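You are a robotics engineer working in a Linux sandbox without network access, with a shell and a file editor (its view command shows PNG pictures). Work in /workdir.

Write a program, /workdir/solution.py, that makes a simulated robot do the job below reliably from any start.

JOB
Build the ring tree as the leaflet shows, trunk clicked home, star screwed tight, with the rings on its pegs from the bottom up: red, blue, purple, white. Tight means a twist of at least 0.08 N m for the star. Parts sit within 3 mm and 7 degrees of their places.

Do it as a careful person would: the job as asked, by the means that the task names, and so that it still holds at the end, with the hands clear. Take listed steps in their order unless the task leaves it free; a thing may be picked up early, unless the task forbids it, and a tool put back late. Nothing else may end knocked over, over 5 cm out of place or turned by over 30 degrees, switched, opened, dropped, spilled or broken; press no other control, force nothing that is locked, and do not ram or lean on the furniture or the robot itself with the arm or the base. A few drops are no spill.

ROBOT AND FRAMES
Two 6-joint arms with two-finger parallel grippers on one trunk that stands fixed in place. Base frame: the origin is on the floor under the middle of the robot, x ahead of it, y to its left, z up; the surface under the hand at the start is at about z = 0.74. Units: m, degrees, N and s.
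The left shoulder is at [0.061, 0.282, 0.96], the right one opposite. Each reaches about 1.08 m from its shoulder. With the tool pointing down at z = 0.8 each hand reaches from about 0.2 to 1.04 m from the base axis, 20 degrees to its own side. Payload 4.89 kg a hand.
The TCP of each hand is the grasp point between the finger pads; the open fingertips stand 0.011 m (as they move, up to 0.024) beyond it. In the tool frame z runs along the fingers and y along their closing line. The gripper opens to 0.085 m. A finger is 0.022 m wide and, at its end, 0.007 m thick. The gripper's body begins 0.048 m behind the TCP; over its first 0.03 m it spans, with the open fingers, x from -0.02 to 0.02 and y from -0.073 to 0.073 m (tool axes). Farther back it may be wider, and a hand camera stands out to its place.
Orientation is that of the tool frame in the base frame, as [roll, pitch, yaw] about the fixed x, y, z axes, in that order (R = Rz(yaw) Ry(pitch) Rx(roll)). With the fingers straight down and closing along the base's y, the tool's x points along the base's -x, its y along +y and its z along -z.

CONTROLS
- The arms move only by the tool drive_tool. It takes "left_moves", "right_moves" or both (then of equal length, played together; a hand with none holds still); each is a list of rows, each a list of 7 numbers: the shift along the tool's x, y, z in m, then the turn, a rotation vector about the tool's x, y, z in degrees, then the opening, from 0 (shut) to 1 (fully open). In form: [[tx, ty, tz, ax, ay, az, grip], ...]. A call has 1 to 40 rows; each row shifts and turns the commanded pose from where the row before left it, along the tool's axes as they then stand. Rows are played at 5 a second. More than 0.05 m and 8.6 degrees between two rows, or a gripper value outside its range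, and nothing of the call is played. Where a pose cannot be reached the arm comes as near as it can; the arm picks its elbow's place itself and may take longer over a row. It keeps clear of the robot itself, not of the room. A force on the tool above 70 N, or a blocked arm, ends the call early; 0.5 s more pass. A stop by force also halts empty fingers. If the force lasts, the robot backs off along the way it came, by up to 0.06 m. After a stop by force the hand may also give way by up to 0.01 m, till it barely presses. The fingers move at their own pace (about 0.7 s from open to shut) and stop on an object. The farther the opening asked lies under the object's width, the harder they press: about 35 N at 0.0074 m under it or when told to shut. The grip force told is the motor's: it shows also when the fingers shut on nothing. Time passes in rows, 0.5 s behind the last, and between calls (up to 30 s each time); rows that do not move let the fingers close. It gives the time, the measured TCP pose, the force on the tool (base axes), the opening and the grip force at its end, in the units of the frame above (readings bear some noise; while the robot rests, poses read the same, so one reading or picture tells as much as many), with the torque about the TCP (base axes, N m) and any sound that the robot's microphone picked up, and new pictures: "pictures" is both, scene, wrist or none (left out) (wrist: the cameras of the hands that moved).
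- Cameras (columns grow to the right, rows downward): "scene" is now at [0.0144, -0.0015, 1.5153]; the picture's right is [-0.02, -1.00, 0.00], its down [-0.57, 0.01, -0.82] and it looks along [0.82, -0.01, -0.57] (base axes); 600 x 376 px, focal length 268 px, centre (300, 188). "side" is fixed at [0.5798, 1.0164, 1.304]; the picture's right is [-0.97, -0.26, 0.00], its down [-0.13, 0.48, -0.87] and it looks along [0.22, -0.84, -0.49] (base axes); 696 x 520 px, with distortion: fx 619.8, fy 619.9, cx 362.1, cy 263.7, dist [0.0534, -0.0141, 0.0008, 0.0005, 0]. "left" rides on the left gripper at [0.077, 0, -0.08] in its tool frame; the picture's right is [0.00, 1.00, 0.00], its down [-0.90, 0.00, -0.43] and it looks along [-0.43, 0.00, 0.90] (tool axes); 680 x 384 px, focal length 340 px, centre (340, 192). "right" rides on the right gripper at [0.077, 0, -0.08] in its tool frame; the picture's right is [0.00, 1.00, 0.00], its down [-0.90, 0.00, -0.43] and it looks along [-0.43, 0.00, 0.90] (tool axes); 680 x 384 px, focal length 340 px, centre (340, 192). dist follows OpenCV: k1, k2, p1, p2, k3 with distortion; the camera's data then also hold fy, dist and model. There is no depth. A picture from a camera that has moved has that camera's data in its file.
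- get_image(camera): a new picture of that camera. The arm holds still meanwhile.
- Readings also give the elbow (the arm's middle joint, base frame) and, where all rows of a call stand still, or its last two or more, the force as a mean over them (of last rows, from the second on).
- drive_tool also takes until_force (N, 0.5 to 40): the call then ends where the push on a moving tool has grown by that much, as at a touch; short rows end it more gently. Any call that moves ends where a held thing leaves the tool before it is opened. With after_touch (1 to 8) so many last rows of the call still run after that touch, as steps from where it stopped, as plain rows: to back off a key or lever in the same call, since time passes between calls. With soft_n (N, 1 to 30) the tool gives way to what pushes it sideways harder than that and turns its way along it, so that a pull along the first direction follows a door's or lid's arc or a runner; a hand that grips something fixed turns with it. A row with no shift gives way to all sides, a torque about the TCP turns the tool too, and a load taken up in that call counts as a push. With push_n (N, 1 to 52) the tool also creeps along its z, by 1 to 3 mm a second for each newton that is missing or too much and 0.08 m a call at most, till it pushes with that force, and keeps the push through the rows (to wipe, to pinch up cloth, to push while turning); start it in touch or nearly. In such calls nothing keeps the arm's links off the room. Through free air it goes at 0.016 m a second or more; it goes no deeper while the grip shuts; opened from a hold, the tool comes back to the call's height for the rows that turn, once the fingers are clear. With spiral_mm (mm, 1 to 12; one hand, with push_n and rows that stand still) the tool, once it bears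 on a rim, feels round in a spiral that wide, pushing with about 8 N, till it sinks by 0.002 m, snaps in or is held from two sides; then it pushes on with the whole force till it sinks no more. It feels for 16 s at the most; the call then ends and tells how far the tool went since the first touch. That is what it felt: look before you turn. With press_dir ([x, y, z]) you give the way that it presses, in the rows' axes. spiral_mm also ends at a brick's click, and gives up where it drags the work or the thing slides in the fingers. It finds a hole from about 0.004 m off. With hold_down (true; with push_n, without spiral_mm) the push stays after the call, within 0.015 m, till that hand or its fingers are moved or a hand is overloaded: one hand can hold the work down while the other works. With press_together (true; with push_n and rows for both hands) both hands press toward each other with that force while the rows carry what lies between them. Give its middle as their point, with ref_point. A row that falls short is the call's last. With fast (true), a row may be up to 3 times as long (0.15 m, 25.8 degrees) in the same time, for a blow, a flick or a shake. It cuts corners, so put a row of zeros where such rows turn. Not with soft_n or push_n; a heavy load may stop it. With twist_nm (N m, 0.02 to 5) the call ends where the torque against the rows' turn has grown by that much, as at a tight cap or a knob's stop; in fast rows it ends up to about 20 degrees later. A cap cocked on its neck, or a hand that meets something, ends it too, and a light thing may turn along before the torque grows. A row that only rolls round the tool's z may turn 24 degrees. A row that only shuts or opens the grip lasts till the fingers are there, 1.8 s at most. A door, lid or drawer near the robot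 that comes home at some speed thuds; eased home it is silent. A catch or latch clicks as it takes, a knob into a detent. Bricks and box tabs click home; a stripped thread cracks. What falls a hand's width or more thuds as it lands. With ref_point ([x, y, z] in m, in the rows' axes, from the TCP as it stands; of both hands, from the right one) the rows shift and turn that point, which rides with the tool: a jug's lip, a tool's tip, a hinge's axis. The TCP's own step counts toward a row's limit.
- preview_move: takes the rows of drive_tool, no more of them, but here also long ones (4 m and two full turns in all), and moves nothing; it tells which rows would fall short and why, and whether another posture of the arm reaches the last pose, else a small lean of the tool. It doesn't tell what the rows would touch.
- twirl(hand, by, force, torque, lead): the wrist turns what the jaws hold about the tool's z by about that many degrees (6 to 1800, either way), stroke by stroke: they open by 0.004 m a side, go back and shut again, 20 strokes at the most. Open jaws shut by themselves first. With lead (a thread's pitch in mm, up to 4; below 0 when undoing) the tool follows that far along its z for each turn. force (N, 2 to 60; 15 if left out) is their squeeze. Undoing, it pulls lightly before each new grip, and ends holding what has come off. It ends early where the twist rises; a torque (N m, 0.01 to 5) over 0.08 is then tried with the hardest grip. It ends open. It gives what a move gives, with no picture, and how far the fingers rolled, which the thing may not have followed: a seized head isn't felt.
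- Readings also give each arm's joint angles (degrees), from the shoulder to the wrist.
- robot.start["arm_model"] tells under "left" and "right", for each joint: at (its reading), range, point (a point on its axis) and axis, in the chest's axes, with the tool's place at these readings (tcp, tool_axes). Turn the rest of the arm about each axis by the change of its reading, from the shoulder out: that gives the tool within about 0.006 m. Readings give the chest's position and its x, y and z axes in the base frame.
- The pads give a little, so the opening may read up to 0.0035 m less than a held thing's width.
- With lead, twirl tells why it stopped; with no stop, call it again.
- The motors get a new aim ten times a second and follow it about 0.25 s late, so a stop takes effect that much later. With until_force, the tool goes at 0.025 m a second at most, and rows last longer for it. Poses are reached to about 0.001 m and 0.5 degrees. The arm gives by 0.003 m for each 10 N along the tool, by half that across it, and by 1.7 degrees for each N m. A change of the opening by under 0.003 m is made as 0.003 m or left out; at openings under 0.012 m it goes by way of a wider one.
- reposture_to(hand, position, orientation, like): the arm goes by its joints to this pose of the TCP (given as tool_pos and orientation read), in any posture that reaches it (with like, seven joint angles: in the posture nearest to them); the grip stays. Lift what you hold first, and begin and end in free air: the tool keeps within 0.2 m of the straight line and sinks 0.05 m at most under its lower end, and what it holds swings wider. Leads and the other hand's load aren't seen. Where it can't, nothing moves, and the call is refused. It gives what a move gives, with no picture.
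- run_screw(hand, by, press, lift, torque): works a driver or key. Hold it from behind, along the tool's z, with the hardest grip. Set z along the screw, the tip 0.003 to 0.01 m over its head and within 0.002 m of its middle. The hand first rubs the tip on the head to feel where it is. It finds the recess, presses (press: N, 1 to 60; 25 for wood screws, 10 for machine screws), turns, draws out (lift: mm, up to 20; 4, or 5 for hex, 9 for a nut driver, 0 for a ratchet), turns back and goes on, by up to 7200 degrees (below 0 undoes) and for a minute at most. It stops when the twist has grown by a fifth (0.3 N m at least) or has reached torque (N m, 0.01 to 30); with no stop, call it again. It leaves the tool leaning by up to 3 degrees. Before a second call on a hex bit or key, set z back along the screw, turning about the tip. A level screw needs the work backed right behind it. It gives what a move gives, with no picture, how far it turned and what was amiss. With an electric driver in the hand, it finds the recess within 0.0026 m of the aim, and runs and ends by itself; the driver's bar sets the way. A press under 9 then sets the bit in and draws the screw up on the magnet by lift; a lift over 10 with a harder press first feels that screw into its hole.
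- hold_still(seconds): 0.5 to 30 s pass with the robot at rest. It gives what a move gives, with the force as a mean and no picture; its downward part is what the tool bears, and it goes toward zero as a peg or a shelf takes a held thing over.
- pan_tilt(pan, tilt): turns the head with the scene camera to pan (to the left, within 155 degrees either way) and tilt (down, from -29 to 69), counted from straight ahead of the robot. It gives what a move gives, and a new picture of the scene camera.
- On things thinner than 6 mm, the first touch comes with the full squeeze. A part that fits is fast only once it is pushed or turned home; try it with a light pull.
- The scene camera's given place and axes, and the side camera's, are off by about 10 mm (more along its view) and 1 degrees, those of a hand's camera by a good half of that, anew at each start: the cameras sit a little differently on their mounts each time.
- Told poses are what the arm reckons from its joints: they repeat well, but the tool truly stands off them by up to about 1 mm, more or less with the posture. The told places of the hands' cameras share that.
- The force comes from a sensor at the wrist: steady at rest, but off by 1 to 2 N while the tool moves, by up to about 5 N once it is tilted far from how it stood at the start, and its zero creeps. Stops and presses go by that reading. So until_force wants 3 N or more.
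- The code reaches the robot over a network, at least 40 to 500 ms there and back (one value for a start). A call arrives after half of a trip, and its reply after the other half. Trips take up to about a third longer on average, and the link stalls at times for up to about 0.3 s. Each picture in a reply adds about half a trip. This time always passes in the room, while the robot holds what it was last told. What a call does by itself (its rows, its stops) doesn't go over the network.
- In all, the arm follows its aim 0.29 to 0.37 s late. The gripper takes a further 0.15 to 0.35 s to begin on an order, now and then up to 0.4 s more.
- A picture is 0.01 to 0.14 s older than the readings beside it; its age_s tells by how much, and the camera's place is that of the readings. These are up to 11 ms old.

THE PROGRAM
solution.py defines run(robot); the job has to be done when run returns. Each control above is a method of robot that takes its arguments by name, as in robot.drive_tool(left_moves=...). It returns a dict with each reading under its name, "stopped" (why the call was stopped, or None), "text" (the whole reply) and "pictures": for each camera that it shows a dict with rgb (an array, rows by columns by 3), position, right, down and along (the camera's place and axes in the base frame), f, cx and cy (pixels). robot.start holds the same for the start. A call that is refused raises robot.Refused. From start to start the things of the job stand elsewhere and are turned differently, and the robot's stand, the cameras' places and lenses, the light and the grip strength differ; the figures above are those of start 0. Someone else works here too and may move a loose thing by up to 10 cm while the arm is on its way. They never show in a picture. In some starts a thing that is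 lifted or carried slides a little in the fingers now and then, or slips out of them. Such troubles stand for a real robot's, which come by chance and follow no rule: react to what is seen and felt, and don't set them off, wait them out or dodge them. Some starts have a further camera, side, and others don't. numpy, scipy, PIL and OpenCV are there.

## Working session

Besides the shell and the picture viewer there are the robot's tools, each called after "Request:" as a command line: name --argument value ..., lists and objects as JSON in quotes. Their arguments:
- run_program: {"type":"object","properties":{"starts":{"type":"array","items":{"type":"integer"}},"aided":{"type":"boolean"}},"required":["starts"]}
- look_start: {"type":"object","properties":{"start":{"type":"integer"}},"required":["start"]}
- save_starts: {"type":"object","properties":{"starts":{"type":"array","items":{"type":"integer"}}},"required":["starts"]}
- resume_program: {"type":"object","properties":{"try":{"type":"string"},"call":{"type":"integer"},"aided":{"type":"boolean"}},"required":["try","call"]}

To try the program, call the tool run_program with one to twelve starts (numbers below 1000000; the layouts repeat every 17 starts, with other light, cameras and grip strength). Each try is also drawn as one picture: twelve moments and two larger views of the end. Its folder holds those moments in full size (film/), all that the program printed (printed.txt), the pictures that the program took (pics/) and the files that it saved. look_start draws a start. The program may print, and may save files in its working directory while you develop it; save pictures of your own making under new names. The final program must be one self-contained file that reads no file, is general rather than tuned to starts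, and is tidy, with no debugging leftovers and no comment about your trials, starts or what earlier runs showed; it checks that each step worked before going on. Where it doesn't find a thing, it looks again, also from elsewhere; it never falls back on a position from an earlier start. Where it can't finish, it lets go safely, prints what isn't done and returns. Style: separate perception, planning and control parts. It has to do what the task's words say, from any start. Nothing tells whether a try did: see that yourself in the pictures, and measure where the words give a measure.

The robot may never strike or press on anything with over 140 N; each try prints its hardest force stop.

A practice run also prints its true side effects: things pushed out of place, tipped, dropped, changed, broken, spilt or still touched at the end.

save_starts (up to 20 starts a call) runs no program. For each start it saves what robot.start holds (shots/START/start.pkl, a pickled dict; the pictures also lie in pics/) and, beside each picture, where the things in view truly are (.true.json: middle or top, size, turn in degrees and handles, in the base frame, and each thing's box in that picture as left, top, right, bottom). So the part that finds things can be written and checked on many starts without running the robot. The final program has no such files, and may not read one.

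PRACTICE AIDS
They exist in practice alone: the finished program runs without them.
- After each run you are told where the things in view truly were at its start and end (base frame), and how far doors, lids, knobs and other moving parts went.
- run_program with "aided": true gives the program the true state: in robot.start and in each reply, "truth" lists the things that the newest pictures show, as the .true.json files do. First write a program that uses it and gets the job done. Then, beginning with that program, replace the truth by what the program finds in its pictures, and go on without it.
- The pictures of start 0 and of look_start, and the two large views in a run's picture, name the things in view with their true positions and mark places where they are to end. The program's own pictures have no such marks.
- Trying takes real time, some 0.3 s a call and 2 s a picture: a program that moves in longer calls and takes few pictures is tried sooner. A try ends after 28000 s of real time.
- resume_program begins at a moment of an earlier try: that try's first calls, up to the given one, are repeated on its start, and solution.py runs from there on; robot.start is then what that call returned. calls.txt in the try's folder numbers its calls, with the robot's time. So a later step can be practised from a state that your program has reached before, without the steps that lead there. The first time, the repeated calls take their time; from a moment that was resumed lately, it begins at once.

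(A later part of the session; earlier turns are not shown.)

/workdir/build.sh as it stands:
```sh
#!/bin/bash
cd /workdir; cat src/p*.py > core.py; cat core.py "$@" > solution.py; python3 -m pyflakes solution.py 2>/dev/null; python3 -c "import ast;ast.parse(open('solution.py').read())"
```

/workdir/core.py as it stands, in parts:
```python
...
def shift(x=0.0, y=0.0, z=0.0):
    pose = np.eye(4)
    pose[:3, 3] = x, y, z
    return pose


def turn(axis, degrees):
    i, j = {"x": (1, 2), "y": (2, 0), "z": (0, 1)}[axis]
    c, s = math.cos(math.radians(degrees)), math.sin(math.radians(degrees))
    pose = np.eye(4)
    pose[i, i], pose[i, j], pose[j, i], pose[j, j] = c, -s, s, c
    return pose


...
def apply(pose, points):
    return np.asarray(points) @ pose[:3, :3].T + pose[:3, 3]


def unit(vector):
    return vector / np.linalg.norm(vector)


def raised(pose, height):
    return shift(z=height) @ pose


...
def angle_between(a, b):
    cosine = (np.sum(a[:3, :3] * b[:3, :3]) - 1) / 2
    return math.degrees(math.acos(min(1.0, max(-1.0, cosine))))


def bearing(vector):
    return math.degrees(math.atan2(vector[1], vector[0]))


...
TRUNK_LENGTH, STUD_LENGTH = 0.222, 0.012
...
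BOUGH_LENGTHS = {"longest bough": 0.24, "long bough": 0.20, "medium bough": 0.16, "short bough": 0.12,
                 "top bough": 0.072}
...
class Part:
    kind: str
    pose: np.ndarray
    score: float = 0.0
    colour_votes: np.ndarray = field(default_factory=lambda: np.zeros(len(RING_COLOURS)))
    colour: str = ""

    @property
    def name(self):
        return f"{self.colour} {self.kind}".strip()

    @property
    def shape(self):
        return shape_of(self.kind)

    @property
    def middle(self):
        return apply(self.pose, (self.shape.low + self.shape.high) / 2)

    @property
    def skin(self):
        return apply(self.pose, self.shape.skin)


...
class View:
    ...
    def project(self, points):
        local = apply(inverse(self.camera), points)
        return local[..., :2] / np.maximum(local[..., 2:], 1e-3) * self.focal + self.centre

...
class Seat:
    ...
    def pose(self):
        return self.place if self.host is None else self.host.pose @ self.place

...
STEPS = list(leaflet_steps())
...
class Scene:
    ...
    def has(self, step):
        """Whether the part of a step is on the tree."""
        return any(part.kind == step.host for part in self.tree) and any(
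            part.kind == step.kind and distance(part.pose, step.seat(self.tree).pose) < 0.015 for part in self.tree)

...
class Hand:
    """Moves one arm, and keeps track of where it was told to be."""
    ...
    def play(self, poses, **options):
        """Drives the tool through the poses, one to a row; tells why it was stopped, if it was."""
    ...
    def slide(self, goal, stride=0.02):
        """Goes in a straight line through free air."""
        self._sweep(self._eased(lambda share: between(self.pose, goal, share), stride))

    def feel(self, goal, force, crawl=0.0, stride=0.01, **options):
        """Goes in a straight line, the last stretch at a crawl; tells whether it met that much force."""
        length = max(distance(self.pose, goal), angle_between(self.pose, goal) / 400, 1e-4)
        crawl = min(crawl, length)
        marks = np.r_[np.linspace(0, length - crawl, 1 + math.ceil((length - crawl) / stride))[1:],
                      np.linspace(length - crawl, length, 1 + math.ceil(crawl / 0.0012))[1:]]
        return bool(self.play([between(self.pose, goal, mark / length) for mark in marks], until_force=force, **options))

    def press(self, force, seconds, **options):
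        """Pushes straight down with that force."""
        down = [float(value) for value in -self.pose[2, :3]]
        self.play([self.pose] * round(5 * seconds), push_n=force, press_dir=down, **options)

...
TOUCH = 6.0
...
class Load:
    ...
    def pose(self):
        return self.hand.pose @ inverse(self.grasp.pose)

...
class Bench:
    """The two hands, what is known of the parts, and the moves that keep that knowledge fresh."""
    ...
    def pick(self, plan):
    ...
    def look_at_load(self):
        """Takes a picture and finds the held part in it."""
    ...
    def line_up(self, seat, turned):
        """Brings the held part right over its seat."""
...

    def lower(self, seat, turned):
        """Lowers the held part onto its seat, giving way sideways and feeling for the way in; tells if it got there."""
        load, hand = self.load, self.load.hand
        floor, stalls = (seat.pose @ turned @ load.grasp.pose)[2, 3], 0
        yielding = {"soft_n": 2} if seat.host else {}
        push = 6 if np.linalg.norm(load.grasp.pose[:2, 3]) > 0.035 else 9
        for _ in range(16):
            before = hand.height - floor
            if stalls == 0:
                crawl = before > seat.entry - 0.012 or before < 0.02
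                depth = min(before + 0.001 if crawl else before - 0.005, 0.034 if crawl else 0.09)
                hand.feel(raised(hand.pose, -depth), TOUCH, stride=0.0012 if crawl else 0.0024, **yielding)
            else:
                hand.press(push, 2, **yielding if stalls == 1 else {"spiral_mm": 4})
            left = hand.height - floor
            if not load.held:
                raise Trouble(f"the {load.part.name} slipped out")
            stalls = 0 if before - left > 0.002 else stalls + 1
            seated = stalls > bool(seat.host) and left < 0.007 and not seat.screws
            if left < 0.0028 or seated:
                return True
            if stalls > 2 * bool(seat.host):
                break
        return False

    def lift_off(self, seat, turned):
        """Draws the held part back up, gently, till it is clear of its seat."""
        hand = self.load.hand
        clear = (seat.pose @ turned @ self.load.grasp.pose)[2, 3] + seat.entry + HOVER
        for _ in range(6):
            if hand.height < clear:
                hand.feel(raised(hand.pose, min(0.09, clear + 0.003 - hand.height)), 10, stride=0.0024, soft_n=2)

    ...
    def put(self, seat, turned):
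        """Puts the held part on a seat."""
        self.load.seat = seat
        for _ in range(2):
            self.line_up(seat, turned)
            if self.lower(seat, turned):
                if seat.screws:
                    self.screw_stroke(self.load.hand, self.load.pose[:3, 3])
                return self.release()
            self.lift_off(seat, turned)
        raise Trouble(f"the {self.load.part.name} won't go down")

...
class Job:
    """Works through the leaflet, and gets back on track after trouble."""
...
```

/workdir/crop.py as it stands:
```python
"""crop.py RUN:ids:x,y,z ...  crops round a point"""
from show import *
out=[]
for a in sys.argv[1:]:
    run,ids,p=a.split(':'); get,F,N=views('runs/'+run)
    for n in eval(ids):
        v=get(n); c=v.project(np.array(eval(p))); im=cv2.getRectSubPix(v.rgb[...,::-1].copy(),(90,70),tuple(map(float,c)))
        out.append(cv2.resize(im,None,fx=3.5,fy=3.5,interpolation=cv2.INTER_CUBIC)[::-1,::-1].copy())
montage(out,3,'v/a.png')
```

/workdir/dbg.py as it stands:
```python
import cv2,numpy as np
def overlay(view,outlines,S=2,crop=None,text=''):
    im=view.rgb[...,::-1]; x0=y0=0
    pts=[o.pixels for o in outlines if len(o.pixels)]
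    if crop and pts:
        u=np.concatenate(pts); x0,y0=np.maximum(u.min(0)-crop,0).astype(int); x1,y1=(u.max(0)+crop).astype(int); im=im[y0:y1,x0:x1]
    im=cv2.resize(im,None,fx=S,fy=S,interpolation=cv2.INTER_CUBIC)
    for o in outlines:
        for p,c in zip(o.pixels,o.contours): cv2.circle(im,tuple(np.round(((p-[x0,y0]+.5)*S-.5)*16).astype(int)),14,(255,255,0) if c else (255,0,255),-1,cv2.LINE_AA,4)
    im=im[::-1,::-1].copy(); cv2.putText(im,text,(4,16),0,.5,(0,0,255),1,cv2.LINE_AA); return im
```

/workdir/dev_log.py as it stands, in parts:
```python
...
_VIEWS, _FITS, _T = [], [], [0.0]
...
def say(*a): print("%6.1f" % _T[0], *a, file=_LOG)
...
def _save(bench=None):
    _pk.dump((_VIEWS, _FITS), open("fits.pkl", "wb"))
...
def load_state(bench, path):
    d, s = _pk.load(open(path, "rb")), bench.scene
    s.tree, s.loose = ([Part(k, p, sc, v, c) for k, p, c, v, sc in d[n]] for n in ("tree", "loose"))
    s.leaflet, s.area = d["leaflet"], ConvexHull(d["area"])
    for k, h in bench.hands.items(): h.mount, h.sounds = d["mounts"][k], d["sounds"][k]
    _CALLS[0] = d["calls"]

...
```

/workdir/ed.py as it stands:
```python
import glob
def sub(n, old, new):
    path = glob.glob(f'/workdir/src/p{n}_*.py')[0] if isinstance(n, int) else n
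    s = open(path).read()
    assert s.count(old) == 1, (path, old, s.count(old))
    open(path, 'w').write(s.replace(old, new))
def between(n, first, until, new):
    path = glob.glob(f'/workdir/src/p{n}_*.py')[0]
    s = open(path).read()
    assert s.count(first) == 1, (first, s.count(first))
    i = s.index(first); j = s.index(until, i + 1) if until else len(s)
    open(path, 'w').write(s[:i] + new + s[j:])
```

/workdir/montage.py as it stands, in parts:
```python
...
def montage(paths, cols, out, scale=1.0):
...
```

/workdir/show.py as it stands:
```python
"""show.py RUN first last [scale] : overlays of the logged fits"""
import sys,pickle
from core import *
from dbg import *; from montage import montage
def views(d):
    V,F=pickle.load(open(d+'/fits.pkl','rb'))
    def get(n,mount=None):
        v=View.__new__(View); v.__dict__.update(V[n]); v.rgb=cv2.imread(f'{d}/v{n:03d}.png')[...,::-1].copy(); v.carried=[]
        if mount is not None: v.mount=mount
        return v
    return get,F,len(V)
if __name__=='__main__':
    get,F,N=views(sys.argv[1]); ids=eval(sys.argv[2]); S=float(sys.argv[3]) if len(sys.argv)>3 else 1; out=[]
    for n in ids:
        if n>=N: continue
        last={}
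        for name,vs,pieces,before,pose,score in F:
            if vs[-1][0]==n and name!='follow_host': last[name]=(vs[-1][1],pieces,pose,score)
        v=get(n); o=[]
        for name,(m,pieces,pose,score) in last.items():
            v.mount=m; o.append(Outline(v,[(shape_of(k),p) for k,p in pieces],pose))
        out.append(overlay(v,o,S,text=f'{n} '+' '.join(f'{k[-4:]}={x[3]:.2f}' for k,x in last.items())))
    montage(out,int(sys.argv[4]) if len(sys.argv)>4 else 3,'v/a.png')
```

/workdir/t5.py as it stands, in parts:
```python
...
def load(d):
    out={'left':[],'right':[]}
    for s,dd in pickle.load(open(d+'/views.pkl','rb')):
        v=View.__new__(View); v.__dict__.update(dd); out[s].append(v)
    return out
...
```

```bash
cd /workdir; grep "RESULT\|TROUBLE\|Trace\|Error" runs/022_start27/log.txt | cut -c8-170
```

```text
RESULT off (0, 0) idle [ 0.1  0.6 -1.3] [-0.06  0.02  0.02]
RESULT    cmd 1.7 meas 3.0 F [ 0.3 -0.1  0.2] T [0.033 0.027 0.01 ] r [-43.4  36.7]
RESULT    cmd 0.4 meas 1.0 F [ 0.2 -0.2  0.4] T [ 0.033  0.027 -0.   ] r [-48.7  39.2]
RESULT    cmd -0.9 meas -0.0 F [0.3 0.2 0.3] T [-0.015  0.052 -0.01 ] r [-73.5 -19.5]
RESULT    cmd -2.2 meas -1.3 F [ 0.1 -0.1  0.7] T [0.002 0.02  0.   ] r [-51.9   5.2]
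RESULT    cmd -3.5 meas -2.3 F [ 0.5 -0.1  0.2] T [0.007 0.07  0.01 ] r [-92.3   8.7]
RESULT    cmd -4.8 meas -3.6 F [ 0.9 -0.5  0.4] T [0.063 0.124 0.01 ] r [-165.4   77.1]
RESULT    cmd -6.1 meas -5.3 F [ 0.9 -0.3  1.9] T [0.081 0.002 0.01 ] r [-56.2  46.9]
RESULT off (0.003, 0) idle [-0.1 -0.2 -1.3] [ 0.05 -0.02  0.01]
RESULT    cmd 1.7 meas 2.8 F [-0.  -0.1  0.7] T [ 0.   -0.    0.02] r [-29.2   2.9]
RESULT    cmd 0.4 meas 0.7 F [0.  0.1 0.9] T [-0.019  0.012  0.03 ] r [-50.2 -21.7]
RESULT    cmd -0.9 meas -0.4 F [0.  0.2 0.8] T [-0.029  0.013  0.02 ] r [-47.3 -34.5]
RESULT    cmd -2.2 meas -1.5 F [-0.1  0.1  0.5] T [-0.021 -0.008  0.01 ] r [-10.6 -24. ]
RESULT    cmd -3.5 meas -2.5 F [-0.4  0.2  0.8] T [-0.044 -0.036  0.02 ] r [ 12.8 -50.7]
RESULT    cmd -4.8 meas -3.4 F [-0.7  0.2  1.2] T [-0.026 -0.058  0.02 ] r [ 22.3 -25.7]
RESULT    cmd -6.1 meas -3.9 F [-1.6 -0.1  4.2] T [-0.01  -0.099 -0.   ] r [-7.4 -1.5]
RESULT off (-0.003, 0) idle [ 0.1 -0.2 -1.1] [0.05 0.02 0.03]
RESULT    cmd 1.7 meas 2.0 F [-0.2 -0.1 -0.1] T [ 0.017 -0.032 -0.01 ] r [42.1 19.1]
RESULT    cmd 0.4 meas 0.0 F [-0.2 -0.7  0. ] T [ 0.107 -0.031 -0.01 ] r [ 36.1 127. ]
RESULT    cmd -0.9 meas -1.0 F [-0.1 -0.7  0.1] T [ 0.09  -0.009 -0.   ] r [  7.1 109.4]
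RESULT    cmd -2.2 meas -1.9 F [ 0.5 -0.3  0.3] T [ 0.044  0.036 -0.   ] r [-61.6  53.9]
RESULT    cmd -3.5 meas -2.0 F [ 0.2 -0.3  2.9] T [ 0.043 -0.075 -0.   ] r [-18.   17.9]
RESULT off (0, 0.003) idle [ 0.3  0.3 -0.5] [0.01 0.04 0.02]
RESULT    cmd 1.7 meas 2.1 F [ 0.  -0.8 -0. ] T [ 0.098 -0.02   0.01 ] r [ 19.6 121.5]
RESULT    cmd 0.4 meas 1.1 F [ 0.  -0.6 -0.3] T [ 0.08  -0.008 -0.   ] r [19.7 96.9]
RESULT    cmd -0.9 meas -0.1 F [ 0.5 -0.6 -0.2] T [0.076 0.053 0.01 ] r [-59.7  91.7]
RESULT    cmd -2.2 meas -1.2 F [ 0.5 -0.4 -0.5] T [0.066 0.054 0.01 ] r [-45.6  78.6]
RESULT    cmd -3.5 meas -2.8 F [ 1.  -0.9  0.5] T [-0.025  0.053 -0.03 ] r [-102.8    1.2]
RESULT    cmd -4.8 meas -3.3 F [ 0.5 -1.2  1.4] T [ 0.005 -0.051 -0.03 ] r [-15.7  27.1]
RESULT    cmd -6.1 meas -3.5 F [-0.  -3.2  4.5] T [-0.111 -0.099 -0.11 ] r [-19.9  -4.2]
RESULT off (0, -0.003) idle [ 0.1 -0.4 -0.3] [0.09 0.01 0.02]
RESULT    cmd 1.7 meas 2.0 F [-0.2  0.4 -0.5] T [-0.063 -0.024  0.   ] r [ 49.3 -74.7]
RESULT    cmd 0.4 meas 0.7 F [-0.6 -0.  -0.9] T [ 0.011 -0.092 -0.   ] r [146.8  11.8]
RESULT    cmd -0.9 meas -0.4 F [-0.1  0.  -0.5] T [-0.002 -0.02   0.   ] r [43.8 -2.4]
RESULT    cmd -2.2 meas -1.6 F [-0.5 -0.1 -1. ] T [ 0.012 -0.082 -0.   ] r [138.5  15.9]
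RESULT    cmd -3.5 meas -2.5 F [-0.4  0.5  0. ] T [ 0.035 -0.144  0.03 ] r [157.1  19.8]
RESULT    cmd -4.8 meas -3.3 F [-0.9  1.   2.5] T [ 0.084 -0.26   0.05 ] r [72.2 22.2]
RESULT    cmd -6.1 meas -3.6 F [-1.1  2.4  3.7] T [ 0.09  -0.301  0.11 ] r [47.3  5.6]
RESULT off (0.0015, 0.0015) idle [ 0.1 -0.1 -1.2] [0.04 0.02 0.02]
RESULT    cmd 1.7 meas 2.2 F [ 0.   0.1 -0.1] T [ 0.001  0.01  -0.   ] r [-6.  -1.8]
RESULT    cmd 0.4 meas 1.0 F [-0.1 -0.1 -0.3] T [ 0.04  -0.004 -0.   ] r [19.9 42.3]
RESULT    cmd -0.9 meas -0.5 F [-0.4 -0.1 -0.4] T [ 0.025 -0.053  0.01 ] r [81.4 26.2]
RESULT    cmd -2.2 meas -2.4 F [-0.3 -0.3  0.3] T [ 0.047 -0.035 -0.   ] r [31.8 54.2]
RESULT    cmd -3.5 meas -3.5 F [-0.3  0.   0.1] T [-0.004 -0.04   0.   ] r [44.1 -5.1]
RESULT    cmd -4.8 meas -4.2 F [-0.4 -0.3  1.4] T [-0.009 -0.09  -0.02 ] r [30.6 -1.4]
RESULT    cmd -6.1 meas -4.6 F [-0.6 -0.8  2.6] T [-0.045 -0.146 -0.04 ] r [20.6 -8.2]
RESULT off (-0.0015, 0) idle [ 0.2  0.1 -1.4] [0.01 0.02 0.03]
RESULT    cmd 1.7 meas 2.0 F [-0.2  0.   0.8] T [ 0.008 -0.021 -0.01 ] r [-7.1  7.3]
RESULT    cmd 0.4 meas 0.9 F [ 0.2 -0.4  0.2] T [ 0.054  0.035 -0.01 ] r [-47.5  65.9]
RESULT    cmd -0.9 meas -0.3 F [-0.  -0.3  0.7] T [ 0.061  0.004 -0.   ] r [-32.2  69.3]
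RESULT    cmd -2.2 meas -1.3 F [0.  0.1 0.4] T [-0.01   0.001 -0.01 ] r [-18.2 -12.8]
RESULT    cmd -3.5 meas -2.5 F [ 1.  -0.2  2.4] T [ 0.014 -0.062 -0.01 ] r [-28.1   8.2]
RESULT    cmd -4.8 meas -3.3 F [ 1.5 -0.1  3.5] T [-0.009 -0.18  -0.01 ] r [-2.9 -2. ]
RESULT off (0.0042, 0) idle [ 0.  -0.1 -1.3] [ 0.05 -0.01  0.03]
RESULT    cmd 1.7 meas 2.1 F [-0.2  0.1  0.1] T [-0.014 -0.039 -0.01 ] r [ 39.9 -17.5]
RESULT    cmd 0.4 meas 0.8 F [0.  0.2 0.4] T [-0.031 -0.007 -0.02 ] r [-10.6 -36.5]
RESULT    cmd -0.9 meas -0.3 F [0.4 0.4 0.5] T [-0.053  0.066 -0.01 ] r [-99.5 -63.6]
RESULT    cmd -2.2 meas -1.4 F [-0.1  0.4  0.1] T [-0.072 -0.013  0.   ] r [ 10.1 -83.3]
RESULT    cmd -3.5 meas -2.9 F [-0.8  0.1  2.3] T [ 0.002 -0.081  0.   ] r [ 2.8 -0.2]
RESULT    cmd -4.8 meas -2.9 F [-3.2 -0.1  3.6] T [-0.007 -0.07   0.01 ] r [ 2.8 -1.4]
```

```bash
cd /workdir
python3 - <<'E'
from ed import *
sub(5,'''    def press(self, force, seconds, **options):''','''    def weigh(self, pose):
        """Takes a small step, rests, and gives the mean force there."""
        self.play([pose] * 4)
        return self.force

    def press(self, force, seconds, **options):''')
sub(6,'''    def lower(self, seat, turned):''','''    def thread(self, seat, turned):
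        """Steps a held bough over the trunk's end, too gently to tilt it in the fingers; tells if it got over.

        The chamfer pushes it toward the middle. The flat end doesn't, and then it is tried a little to each side.
        """
        hand = self.load.hand
        start = raised(seat.pose @ turned @ self.load.grasp.pose, seat.entry - STUD_LENGTH + 0.002)
        asides = [0.0018 * sign * seat.pose[:3, axis] for axis in (0, 1) for sign in (1, -1)]
        idle = hand.weigh(hand.pose)
        hand.feel(start, TOUCH, stride=0.0012)
        for _ in range(50):
            push = hand.weigh(raised(hand.pose, -0.0012)) - idle
            if push[2] < 2.8:
                if hand.height < start[2, 3] - 0.009:
                    return True
            elif np.linalg.norm(push[:2]) > 1:
                hand.slide(shift(*(0.0009 * unit(push * (1, 1, 0)))) @ raised(hand.pose, 0.002))
            elif asides:
                hand.slide(shift(*asides.pop(0)) @ start)
            else:
                break
        return False

    def lower(self, seat, turned):''')
sub(6,'''            if self.lower(seat, turned):
                if seat.screws:''','''            if (not seat.threads or self.thread(seat, turned)) and self.lower(seat, turned):
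                if seat.screws:''')
sub(4,'''    @property
    def tips(self):''','''    @property
    def threads(self):
        return self.kind in BOUGH_LENGTHS and self.host is not None

    @property
    def tips(self):''')
E
cat > dev_e4.py <<'E'

_weigh = Hand.weigh
def _weigh2(self, pose):
    f = _weigh(self, pose); _W.append("%.0f:%.0f,%.0f,%.0f" % ((self.height - _Z[0]) * 1000, *(f - _I[0]))) if _I[0] is not None else _I.__setitem__(0, f); return f
Hand.weigh = _weigh2
_W, _Z, _I = [], [0], [None]
def run(robot):
    job = Job(robot); b, s = job.bench, job.scene
    try:
        load_state(b, "/workdir/runs/020_start27/s%03d.pkl" % (241 if robot.start["time_s"] > 700 else 146))
        step = next(st for st in STEPS if not s.has(st))
        plan = s.plan(step); b.pick(plan)
        seat, hand = plan.seat, b.load.hand
        for off in ((0, 0), (0.0035, 0), (-0.0035, 0), (0, 0.0035), (0, -0.0035), (0.002, 0.002), (-0.0025, 0), (0.0045, 0)):
            b.line_up(seat, plan.turned)
            t0 = _T[0]; _W.clear(); _I[0] = None; _Z[0] = (seat.pose @ plan.turned @ b.load.grasp.pose)[2, 3] + seat.entry - STUD_LENGTH
            ok = b.thread(seat, plan.turned @ shift(*off))
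            say("RESULT", off, ok, "t %.0f" % (_T[0] - t0), len(_W), " ".join(w for w in _W if int(w.split(",")[-1]) > 2))
            b.lift_off(seat, plan.turned)
            before = b.load.grasp.pose; b.look_at_load(); say("RESULT    pivot %.1f" % angle_between(before, b.load.grasp.pose))
        b.put(seat, plan.turned); say("RESULT put")
    except Exception:
        say(_tb.format_exc())
    _save()
E
./build.sh dev_log.py dev_e4.py
```

```text
(no output)
```

Request:
resume_program --try "020_start27" --call 241

```text
start 27: the program ran to its end; ended at 1374 s after 288 calls; force stops 0; side effects: none; picture: runs/023_start27/film.png
truly, at the start (base frame, m): tree base middle [0.742, 0.158, 0.765], turned -83.0 degrees; wooden bead middle [0.94, 0.108, 0.753], turned 19.0 degrees; longest bough middle [0.714, 0.447, 0.757], turned -68.0 degrees; red ring middle [0.652, -0.02, 0.745], turned -34.0 degrees; red ring middle [0.856, 0.037, 0.745], turned -50.0 degrees; wooden bead middle [0.574, -0.044, 0.753], turned 7.0 degrees; long bough middle [0.833, 0.358, 0.757], turned 92.0 degrees; blue ring middle [0.987, -0.092, 0.745], turned -81.0 degrees; blue ring middle [0.615, 0.159, 0.745], turned 177.0 degrees; wooden bead middle [0.926, -0.184, 0.753], turned -147.0 degrees; medium bough middle [0.602, 0.398, 0.757], turned 76.0 degrees; purple ring middle [0.669, 0.031, 0.745], turned 46.0 degrees; purple ring middle [0.824, -0.113, 0.745], turned -53.0 degrees; wooden bead middle [0.761, -0.129, 0.753], turned 166.0 degrees; short bough middle [0.967, 0.503, 0.757], turned 171.0 degrees; white ring middle [0.92, 0.042, 0.745], turned -126.0 degrees
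truly, at the end (base frame, m): tree base middle [0.742, 0.158, 0.765], turned -83.0 degrees; wooden bead middle [0.741, 0.158, 0.841], turned 81.0 degrees; longest bough middle [0.742, 0.158, 0.833], turned -83.0 degrees; red ring middle [0.755, 0.062, 0.833], turned -41.0 degrees; red ring middle [0.732, 0.256, 0.833], turned -43.0 degrees; wooden bead middle [0.741, 0.158, 0.879], turned 36.0 degrees; long bough middle [0.742, 0.158, 0.871], turned -175.0 degrees; blue ring middle [0.82, 0.164, 0.871], turned 7.0 degrees; blue ring middle [0.663, 0.151, 0.871], turned 170.0 degrees; wooden bead middle [0.926, -0.184, 0.753], turned -147.0 degrees; medium bough middle [0.742, 0.158, 0.909], turned -83.0 degrees; purple ring middle [0.669, 0.031, 0.745], turned 46.0 degrees; purple ring middle [0.824, -0.113, 0.745], turned -53.0 degrees; wooden bead middle [0.761, -0.129, 0.753], turned 166.0 degrees; short bough middle [0.967, 0.503, 0.757], turned 171.0 degrees; white ring middle [0.92, 0.042, 0.745], turned -126.0 degrees
```

Request:
resume_program --try "020_start27" --call 146

```text
start 27: the program ran to its end; ended at 1134 s after 313 calls; force stops 0; side effects: none; picture: runs/024_start27/film.png
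truly, at the start (base frame, m): tree base middle [0.742, 0.158, 0.765], turned -83.0 degrees; wooden bead middle [0.94, 0.108, 0.753], turned 19.0 degrees; longest bough middle [0.714, 0.447, 0.757], turned -68.0 degrees; red ring middle [0.652, -0.02, 0.745], turned -34.0 degrees; red ring middle [0.856, 0.037, 0.745], turned -50.0 degrees; wooden bead middle [0.574, -0.044, 0.753], turned 7.0 degrees; long bough middle [0.833, 0.358, 0.757], turned 92.0 degrees; blue ring middle [0.987, -0.092, 0.745], turned -81.0 degrees; blue ring middle [0.615, 0.159, 0.745], turned 177.0 degrees; wooden bead middle [0.926, -0.184, 0.753], turned -147.0 degrees; medium bough middle [0.602, 0.398, 0.757], turned 76.0 degrees; purple ring middle [0.669, 0.031, 0.745], turned 46.0 degrees; purple ring middle [0.824, -0.113, 0.745], turned -53.0 degrees; wooden bead middle [0.761, -0.129, 0.753], turned 166.0 degrees; short bough middle [0.967, 0.503, 0.757], turned 171.0 degrees; white ring middle [0.92, 0.042, 0.745], turned -126.0 degrees
truly, at the end (base frame, m): tree base middle [0.742, 0.158, 0.765], turned -83.0 degrees; wooden bead middle [0.741, 0.158, 0.841], turned 80.0 degrees; longest bough middle [0.742, 0.158, 0.833], turned -83.0 degrees; red ring middle [0.754, 0.062, 0.833], turned -41.0 degrees; red ring middle [0.732, 0.256, 0.833], turned -43.0 degrees; wooden bead middle [0.574, -0.044, 0.753], turned 7.0 degrees; long bough middle [0.743, 0.159, 0.871], turned -174.0 degrees; blue ring middle [0.987, -0.092, 0.745], turned -81.0 degrees; blue ring middle [0.615, 0.159, 0.745], turned 177.0 degrees; wooden bead middle [0.926, -0.184, 0.753], turned -147.0 degrees; medium bough middle [0.602, 0.398, 0.757], turned 76.0 degrees; purple ring middle [0.669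, 0.031, 0.745], turned 46.0 degrees; purple ring middle [0.824, -0.113, 0.745], turned -53.0 degrees; wooden bead middle [0.761, -0.129, 0.753], turned 166.0 degrees; short bough middle [0.967, 0.503, 0.757], turned 171.0 degrees; white ring middle [0.92, 0.042, 0.745], turned -126.0 degrees
```

```bash
cd /workdir; grep -h "RESULT\|TROUBLE\|Trace\|Error\|PICK" runs/023_start27/log.txt runs/024_start27/log.txt | cut -c8-220
```

```text
PICK medium bough [0.601 0.397] left tilt 0 cam low at [-0.04   0.     0.026] cost 0.8 to trunk call 241
RESULT (0, 0) True t 42 16 -5:-1,-1,4
RESULT    pivot 0.0
RESULT (0.0035, 0) True t 30 10 -5:-0,1,3 -5:-0,2,4 -5:-0,1,3
RESULT    pivot 0.0
RESULT (-0.0035, 0) False t 76 29 -2:0,1,3 -4:0,-1,3 -2:1,-3,4 -2:1,-0,3 -3:0,-0,3 -2:0,0,3
RESULT    pivot 0.0
RESULT (0, 0.0035) False t 78 31 -2:-0,1,4 -2:-0,0,4 -2:0,1,4 -2:-1,-0,4 -4:-0,-1,3
RESULT    pivot 0.0
RESULT (0, -0.0035) False t 74 27 -2:-0,-1,5 -2:-0,0,4 -2:0,-0,3 -4:1,-2,4 -4:1,-0,3 -5:1,-1,4 -5:0,-1,4 -2:1,0,5
RESULT    pivot 0.0
RESULT (0.002, 0.002) True t 36 12 -5:-2,-0,4 -5:-2,0,4
RESULT    pivot 0.0
RESULT (-0.0025, 0) True t 46 16 -3:0,-0,5 -5:1,-2,3 -5:1,-3,3 -6:1,-3,4
RESULT    pivot 0.0
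RESULT (0.0045, 0) True t 62 23 -3:0,-0,3 -3:-1,2,4 -3:0,0,3 -5:-0,1,4 -5:-0,1,3
RESULT    pivot 0.0
RESULT put
PICK long bough [0.833 0.359] left tilt 28 cam low at [-0.031  0.     0.028] cost 1.0 to trunk call 146
RESULT (0, 0) True t 64 23 -4:1,1,3 -5:1,-0,4 -3:2,1,3 -4:2,1,3 -4:1,-0,3
RESULT    pivot 0.1
RESULT (0.0035, 0) True t 50 17 -1:-1,0,3 -2:-2,0,3 -2:-1,1,3 -3:-0,0,3 -3:-0,0,3 -4:-3,0,5
RESULT    pivot 0.0
RESULT (-0.0035, 0) True t 66 24 -2:0,-0,4 -2:3,0,3 -2:1,1,3 -3:0,1,4 -5:2,0,3
RESULT    pivot 3.1
RESULT (0, 0.0035) True t 76 26 -2:1,-2,4 -3:1,-1,4 -4:0,-1,3 -5:1,-0,4 -2:0,0,3 -2:0,0,4 -3:0,-2,4 -4:0,-1,3 -5:1,-2,4
RESULT    pivot 3.4
RESULT (0, -0.0035) True t 46 15 -3:0,1,4 -2:1,1,3 -3:1,1,3 -4:1,2,4 -4:1,0,3
RESULT    pivot 0.2
RESULT (0.002, 0.002) True t 97 36 -2:0,-1,3 -3:0,-1,5 -4:0,-1,4 -4:-1,-1,3 -2:-0,-1,3 -3:-0,-1,4 -4:0,-2,4 -4:0,-0,3 -4:0,0,4 -3:1,-1,3 -2:-1,0,4 -5:0,-2,3
RESULT    pivot 1.2
RESULT (-0.0025, 0) True t 64 22 -2:1,0,3 -1:3,0,3 -2:1,-0,4 -2:0,0,4 -5:1,0,4 -5:1,0,5
RESULT    pivot 3.3
RESULT (0.0045, 0) True t 44 16 -2:-3,-0,3 -2:-1,-0,3
RESULT    pivot 0.0
RESULT put
```

```bash
cd /workdir
python3 - <<'E'
from ed import *
sub(6,'''        idle = hand.weigh(hand.pose)
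        hand.feel(start, TOUCH, stride=0.0012)
        for _ in range(50):
            push = hand.weigh(raised(hand.pose, -0.0012)) - idle
            if push[2] < 2.8:
                if hand.height < start[2, 3] - 0.009:
                    return True
            elif np.linalg.norm(push[:2]) > 1:
''','''        idle, highest = hand.weigh(hand.pose), 0.0
        hand.feel(start, TOUCH, stride=0.0012)
        for _ in range(60):
            push = hand.weigh(raised(hand.pose, -0.0012)) - idle
            if push[2] < 2.8:
                if hand.height < start[2, 3] - 0.009:
                    return True
                continue
            highest = max(highest, hand.height)
            if np.linalg.norm(push[:2]) > 1 or hand.height < highest - 0.0012:
''')
sub(6,'''hand.slide(shift(*(0.0009 * unit(push * (1, 1, 0)))) @ raised(hand.pose, 0.002))''','''hand.slide(shift(*(0.0009 * circle_point(bearing(push))), 0.002) @ hand.pose)''')
sub(6,'''hand.slide(shift(*(0.0009 * circle_point(bearing(push))), 0.002) @ hand.pose)''','''hand.slide(shift(*apply(turn("z", bearing(push)), (0.0009, 0, 0.002))) @ hand.pose)''')
E
./build.sh; python3 crop.py "021_start35:[215,216,217]:0.70,0.2,0.75" >/dev/null 2>&1; grep HUNT runs/021_start35/log.txt | grep ring | cut -c1-200; grep HUNT runs/021_start37/log.txt | grep ring| cut -c1-200; grep HUNT runs/021_start39/log.txt | grep ring| cut -c1-200; cat t17.py | head -30
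```

```text
 444.8 HUNT ['ring'] at [0.921 0.347 0.749] v [71, 72, 73] None None
 462.1 HUNT ['ring'] at [0.49  0.013 0.748] v [74, 75, 76] None None
1298.8 HUNT ['ring'] at [0.68  0.222 0.752] v [215, 216, 217] ('ring', array([0.684, 0.225, 0.752]), 'lean 91') ('err', array([ 0., -1.,  1.]), 90)
1464.2 HUNT ['ring'] at [0.681 0.222 0.749] v [249, 250, 251] ('ring', array([0.684, 0.225, 0.752]), 'lean 91') ('err', array([ 0., -1.,  1.]), 90)
1547.1 HUNT ['ring'] at [0.68  0.224 0.749] v [266, 267, 268] ('ring', array([0.684, 0.225, 0.752]), 'lean 91') ('err', array([ 0., -1.,  1.]), 90)
1693.6 HUNT ['ring'] at [0.681 0.223 0.749] v [297, 298, 299] ('ring', array([0.684, 0.225, 0.752]), 'lean 91') ('err', array([ 0., -1.,  1.]), 90)
1771.5 HUNT ['ring'] at [0.68  0.223 0.749] v [314, 315, 316] ('ring', array([0.684, 0.225, 0.752]), 'lean 92') ('err', array([ 0., -1.,  1.]), 90)
1914.0 HUNT ['ring'] at [0.681 0.222 0.75 ] v [345, 346, 347] ('ring', array([0.684, 0.225, 0.752]), 'lean 91') ('err', array([ 0., -1.,  1.]), 90)
2020.1 HUNT ['ring'] at [0.681 0.221 0.751] v [368, 369, 370] ('ring', array([0.684, 0.225, 0.752]), 'lean 91') ('err', array([ 0., -1.,  1.]), 90)
2226.8 HUNT ['ring'] at [0.681 0.223 0.749] v [411, 412, 413] ('ring', array([0.684, 0.225, 0.751]), 'lean 92') ('err', array([ 0., -1.,  0.]), 90)
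2310.0 HUNT ['ring'] at [0.681 0.222 0.748] v [428, 429, 430] None None
2322.8 HUNT ['ring'] at [0.492 0.203 0.795] v [431, 432, 433] None None
2375.1 HUNT ['ring'] at [0.679 0.225 0.751] v [443, 444, 445] None None
2391.0 HUNT ['ring'] at [0.704 0.21  0.74 ] v [446, 447, 448] None None
2481.1 HUNT ['ring'] at [0.68  0.223 0.749] v [463, 464, 465] ('ring', array([0.685, 0.225, 0.751]), 'lean 91') ('err', array([ 1., -1.,  0.]), 90)
2594.6 HUNT ['ring'] at [0.68  0.223 0.749] v [486, 487, 488] ('ring', array([0.684, 0.225, 0.752]), 'lean 92') ('err', array([ 0., -1.,  1.]), 90)
2685.7 HUNT ['ring'] at [0.492 0.2   0.792] v [506, 507, 508] None None
2699.2 HUNT ['ring'] at [0.681 0.222 0.749] v [509, 510, 511] ('ring', array([0.684, 0.225, 0.752]), 'lean 92') ('err', array([ 0., -1.,  1.]), 90)
2908.8 HUNT ['ring'] at [0.681 0.222 0.749] v [552, 553, 554] ('ring', array([0.684, 0.225, 0.751]), 'lean 91') ('err', array([ 0., -1.,  0.]), 90)
3009.0 HUNT ['ring'] at [0.68  0.223 0.749] v [572, 573, 574] ('ring', array([0.685, 0.225, 0.752]), 'lean 95') ('err', array([ 1., -1.,  1.]), 90)
3224.2 HUNT ['ring'] at [0.681 0.222 0.749] v [615, 616, 617] ('ring', array([0.684, 0.225, 0.751]), 'lean 92') ('err', array([ 0., -1.,  0.]), 90)
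3324.9 HUNT ['ring'] at [0.681 0.221 0.751] v [635, 636, 637] None None
3340.2 HUNT ['ring'] at [0.49  0.194 0.798] v [638, 639, 640] None None
3382.0 HUNT ['ring'] at [0.68  0.224 0.749] v [647, 648, 649] None None
3468.1 HUNT ['ring'] at [0.68  0.223 0.749] v [661, 662, 663] ('ring', array([0.685, 0.225, 0.751]), 'lean 91') ('err', array([ 1., -1.,  0.]), 90)
3567.3 HUNT ['ring'] at [0.68  0.223 0.749] v [678, 679, 680] None None
3582.2 HUNT ['ring'] at [0.494 0.24  0.762] v [681, 682, 683] None None
3635.4 HUNT ['ring'] at [0.68  0.225 0.749] v [693, 694, 695] ('ring', array([0.684, 0.225, 0.752]), 'lean 93') ('err', array([ 0., -1.,  1.]), 90)
3715.4 HUNT ['ring'] at [0.68  0.222 0.752] v [707, 708, 709] ('ring', array([0.684, 0.225, 0.752]), 'lean 92') ('err', array([ 0., -1.,  1.]), 90)
3860.2 HUNT ['ring'] at [0.68  0.223 0.749] v [738, 739, 740] ('ring', array([0.685, 0.225, 0.751]), 'lean 91') ('err', array([ 1., -1.,  0.]), 90)
 176.7 HUNT ['ring'] at [0.581 0.169 0.758] v [28, 29, 30] ('ring', array([0.578, 0.17 , 0.745]), 'lean 0') ('err', array([-119.,   29.,   -0.]), 0)
 315.1 HUNT ['ring'] at [0.581 0.172 0.76 ] v [56, 57, 58] ('ring', array([0.578, 0.17 , 0.745]), 'lean 0') ('err', array([-119.,   29.,   -0.]), 0)
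1048.3 HUNT ['ring'] at [0.862 0.52  0.772] v [205, 206, 207] None None
1061.5 HUNT ['ring'] at [0.688 0.411 0.76 ] v [208, 209, 210] None None
1243.8 HUNT ['ring'] at [0.855 0.515 0.779] v [248, 249, 250] None None
1256.8 HUNT ['ring'] at [0.688 0.411 0.759] v [251, 252, 253] None None
1293.2 HUNT ['ring'] at [0.707 0.138 0.751] v [260, 261, 262] ('ring', array([0.695, 0.142, 0.745]), 'lean 0') ('err', array([-2.,  1., -0.]), 0)
2374.1 HUNT ['ring'] at [0.855 0.515 0.78 ] v [497, 498, 499] None None
2387.7 HUNT ['ring'] at [0.688 0.411 0.76 ] v [500, 501, 502] None None
1570.7 HUNT ['ring'] at [0.787 0.164 0.749] v [246, 247, 248] ('ring', array([0.781, 0.162, 0.745]), 'lean 0') None
2049.2 HUNT ['ring'] at [0.893 0.108 0.749] v [311, 312, 313] ('ring', array([0.891, 0.104, 0.745]), 'lean 0') ('err', array([ 0.,  0., -0.]), 180)
2163.4 HUNT ['ring'] at [ 0.491 -0.163  0.749] v [329, 330, 331] None None
2178.1 HUNT ['ring'] at [ 0.451 -0.013  0.748] v [332, 333, 334] None None
2247.2 HUNT ['ring'] at [0.496 0.085 0.747] v [346, 347, 348] None None
2308.5 HUNT ['ring'] at [0.493 0.729 0.748] v [359, 360, 361] None None
2323.8 HUNT ['ring'] at [0.465 0.751 0.76 ] v [362, 363, 364] None None
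2392.1 HUNT ['ring'] at [ 0.472 -0.002  0.748] v [376, 377, 378] None None
2407.2 HUNT ['ring'] at [ 0.444 -0.115  0.747] v [379, 380, 381] None None
2471.4 HUNT ['ring'] at [ 0.485 -0.179  0.746] v [393, 394, 395] None None
2486.0 HUNT ['ring'] at [ 0.45  -0.225  0.749] v [396, 397, 398] None None
2545.2 HUNT ['ring'] at [ 0.492 -0.164  0.748] v [409, 410, 411] None None
2563.0 HUNT ['ring'] at [0.468 0.734 0.748] v [412, 413, 414] None None
2628.8 HUNT ['ring'] at [0.492 0.743 0.748] v [426, 427, 428] None None
2642.9 HUNT ['ring'] at [0.467 0.765 0.749] v [429, 430] None None
2701.2 HUNT ['ring'] at [ 0.488 -0.182  0.745] v [442, 443, 444] None None
2715.2 HUNT ['ring'] at [ 0.452 -0.195  0.75 ] v [445, 446, 447] None None
2776.4 HUNT ['ring'] at [0.496 0.732 0.748] v [458, 459, 460] None None
2790.0 HUNT ['ring'] at [0.463 0.748 0.764] v [461, 462, 463] None None
2855.4 HUNT ['ring'] at [0.456 0.726 0.748] v [475, 476, 477] None None
2870.8 HUNT ['ring'] at [0.47  0.755 0.747] v [478, 479, 480] None None
2934.6 HUNT ['ring'] at [ 0.491 -0.161  0.748] v [492, 493, 494] None None
2949.5 HUNT ['ring'] at [ 0.452 -0.014  0.748] v [495, 496, 497] None None
3008.7 HUNT ['ring'] at [ 0.493 -0.161  0.747] v [508, 509, 510] None None
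3023.1 HUNT ['ring'] at [ 0.453 -0.014  0.748] v [511, 512, 513] None None
3097.8 HUNT ['ring'] at [0.988 0.785 0.813] v [525, 526] None None
3115.4 HUNT ['ring'] at [0.749 0.777 0.805] v [527, 528] None None
3184.2 HUNT ['ring'] at [0.496 0.084 0.748] v [540, 541, 542] None None
3204.0 HUNT ['ring'] at [0.972 0.288 0.754] v [543, 544, 545] None None
3264.4 HUNT ['ring'] at [ 0.494 -0.163  0.748] v [556, 557, 558] None None
3279.3 HUNT ['ring'] at [ 0.453 -0.013  0.748] v [559, 560, 561] None None
3346.6 HUNT ['ring'] at [ 0.494 -0.165  0.749] v [573, 574, 575] None None
3361.5 HUNT ['ring'] at [ 0.454 -0.014  0.748] v [576, 577, 578] None None
3430.5 HUNT ['ring'] at [0.496 0.084 0.748] v [590, 591, 592] None None
3446.1 HUNT ['ring'] at [0.492 0.524 0.754] v [593, 594, 595] None None
3505.0 HUNT ['ring'] at [0.478 0.313 0.748] v [606, 607, 608] None None
3523.6 HUNT ['ring'] at [ 0.489 -0.178  0.746] v [609, 610, 611] None None
"""offline stray finder: t17.py RUN state views kind"""
import sys,pickle,time
from show import *
np.set_printoptions(precision=3,suppress=True,linewidth=160)
def state(d,name):
    s=pickle.load(open(f'{d}/{name}.pkl','rb'))
    tree,loose=([Part(k,p,sc,v,c) for k,p,c,v,sc in s[n]] for n in ('tree','loose'))
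    return Scene(tree,loose,s['leaflet'],ConvexHull(s['area'])),s
if __name__=='__main__':
    d='runs/'+sys.argv[1]; get,F,N=views(d); sc,s=state(d,sys.argv[2]); V=[get(n) for n in eval(sys.argv[3])]; kinds=sys.argv[4].split(',')
    known=[p for p in sc.tree+sc.loose if p.kind not in kinds]
    out=[]
    for kind in kinds:
        things=as_things(known)+[(shape_of('leaflet'),sc.leaflet@turn('y',LEAFLET_LEAN))]
        t=time.time()
        C=stray_clouds(V,paint_of(kind),things,np.r_[sc.area.min_bound-.12,TABLE_Z+.002],np.r_[sc.area.max_bound+.12,TABLE_Z+.07])
        print('t',time.time()-t,[(len(c),c.mean(0),np.ptp(c,axis=0)) for c in C[:3]]); t=time.time()
        c=C[0]; near=sorted([v for v in V if v.shows(c.mean(0))],key=lambda v:np.linalg.norm(v.project(c.mean(0))-v.centre))[:3]
        f=fit_stray(near,kind,c,things); print(kind,'t',time.time()-t,f.score,f.snug,f.share,Part(kind,f.pose).middle,lean(f.pose))
        known.append(Part(kind,f.pose))
        out+=[overlay(v,[Outline(v,alone(kind),f.pose,things)],1.6,40) for v in near]
    montage(out,3,'v/a.png')
```

```bash
cd /workdir && cat > crop2.py <<'E'
"""crop2.py W RUN:ids:x,y,z ...  close crops round a point"""
from show import *
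out=[]; W=int(sys.argv[1])
for a in sys.argv[2:]:
    run,ids,p=a.split(':'); get,F,N=views('runs/'+run)
    for n in eval(ids):
        v=get(n); c=v.project(np.array(eval(p))); im=cv2.getRectSubPix(v.rgb[...,::-1].copy(),(W,W),tuple(map(float,c)))
        out.append(cv2.resize(im,(260,260),interpolation=cv2.INTER_CUBIC)[::-1,::-1].copy())
montage(out,min(len(out),5),'v/a.png')
E
grep -A4 "PICK.*ring" runs/020_start25/log.txt | grep "PICK\|look" | head -6 | cut -c1-110; python3 crop2.py 56 "021_start35:[215,216,217]:0.684,0.225,0.752" "021_start39:[543,544,545]:0.984,0.29,0.745" "021_start37:[56,57]:0.578,0.17,0.745" "021_start39:[311,312]:0.891,0.104,0.745"
```

```text
 289.3 PICK red ring [0.595 0.238] left tilt 0 cam low at [-0.     0.     0.026] cost 0.0 to longest bough cal
 297.0    look l v35 call 107 d(mm)=[0.3 0.3 0.4] r=[ 0.2  0.1 -0.1] re [-0.6 -0.6  0.2] w 0.0413
 301.6    look l v36 call 109 d(mm)=[-0.4 -0.5 -0.4] r=[-0.3 -0.  -0.1] re [-0.4 -0.6  0.8] w 0.0413
 323.6 PICK red ring [ 0.911 -0.083] right tilt 28 cam low at [-0.005  0.     0.029] cost 0.5 to longest bough
 335.2    look r v40 call 122 d(mm)=[-0.2 -0.2  0.3] r=[ 0.   0.  -0.1] re [-0.6  1.8 -0.8] w 0.0416
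 339.9    look r v41 call 124 d(mm)=[-0.2  0.1 -0.2] r=[0.3 0.2 0. ] re [-0.6  1.5 -0.6] w 0.0416
```

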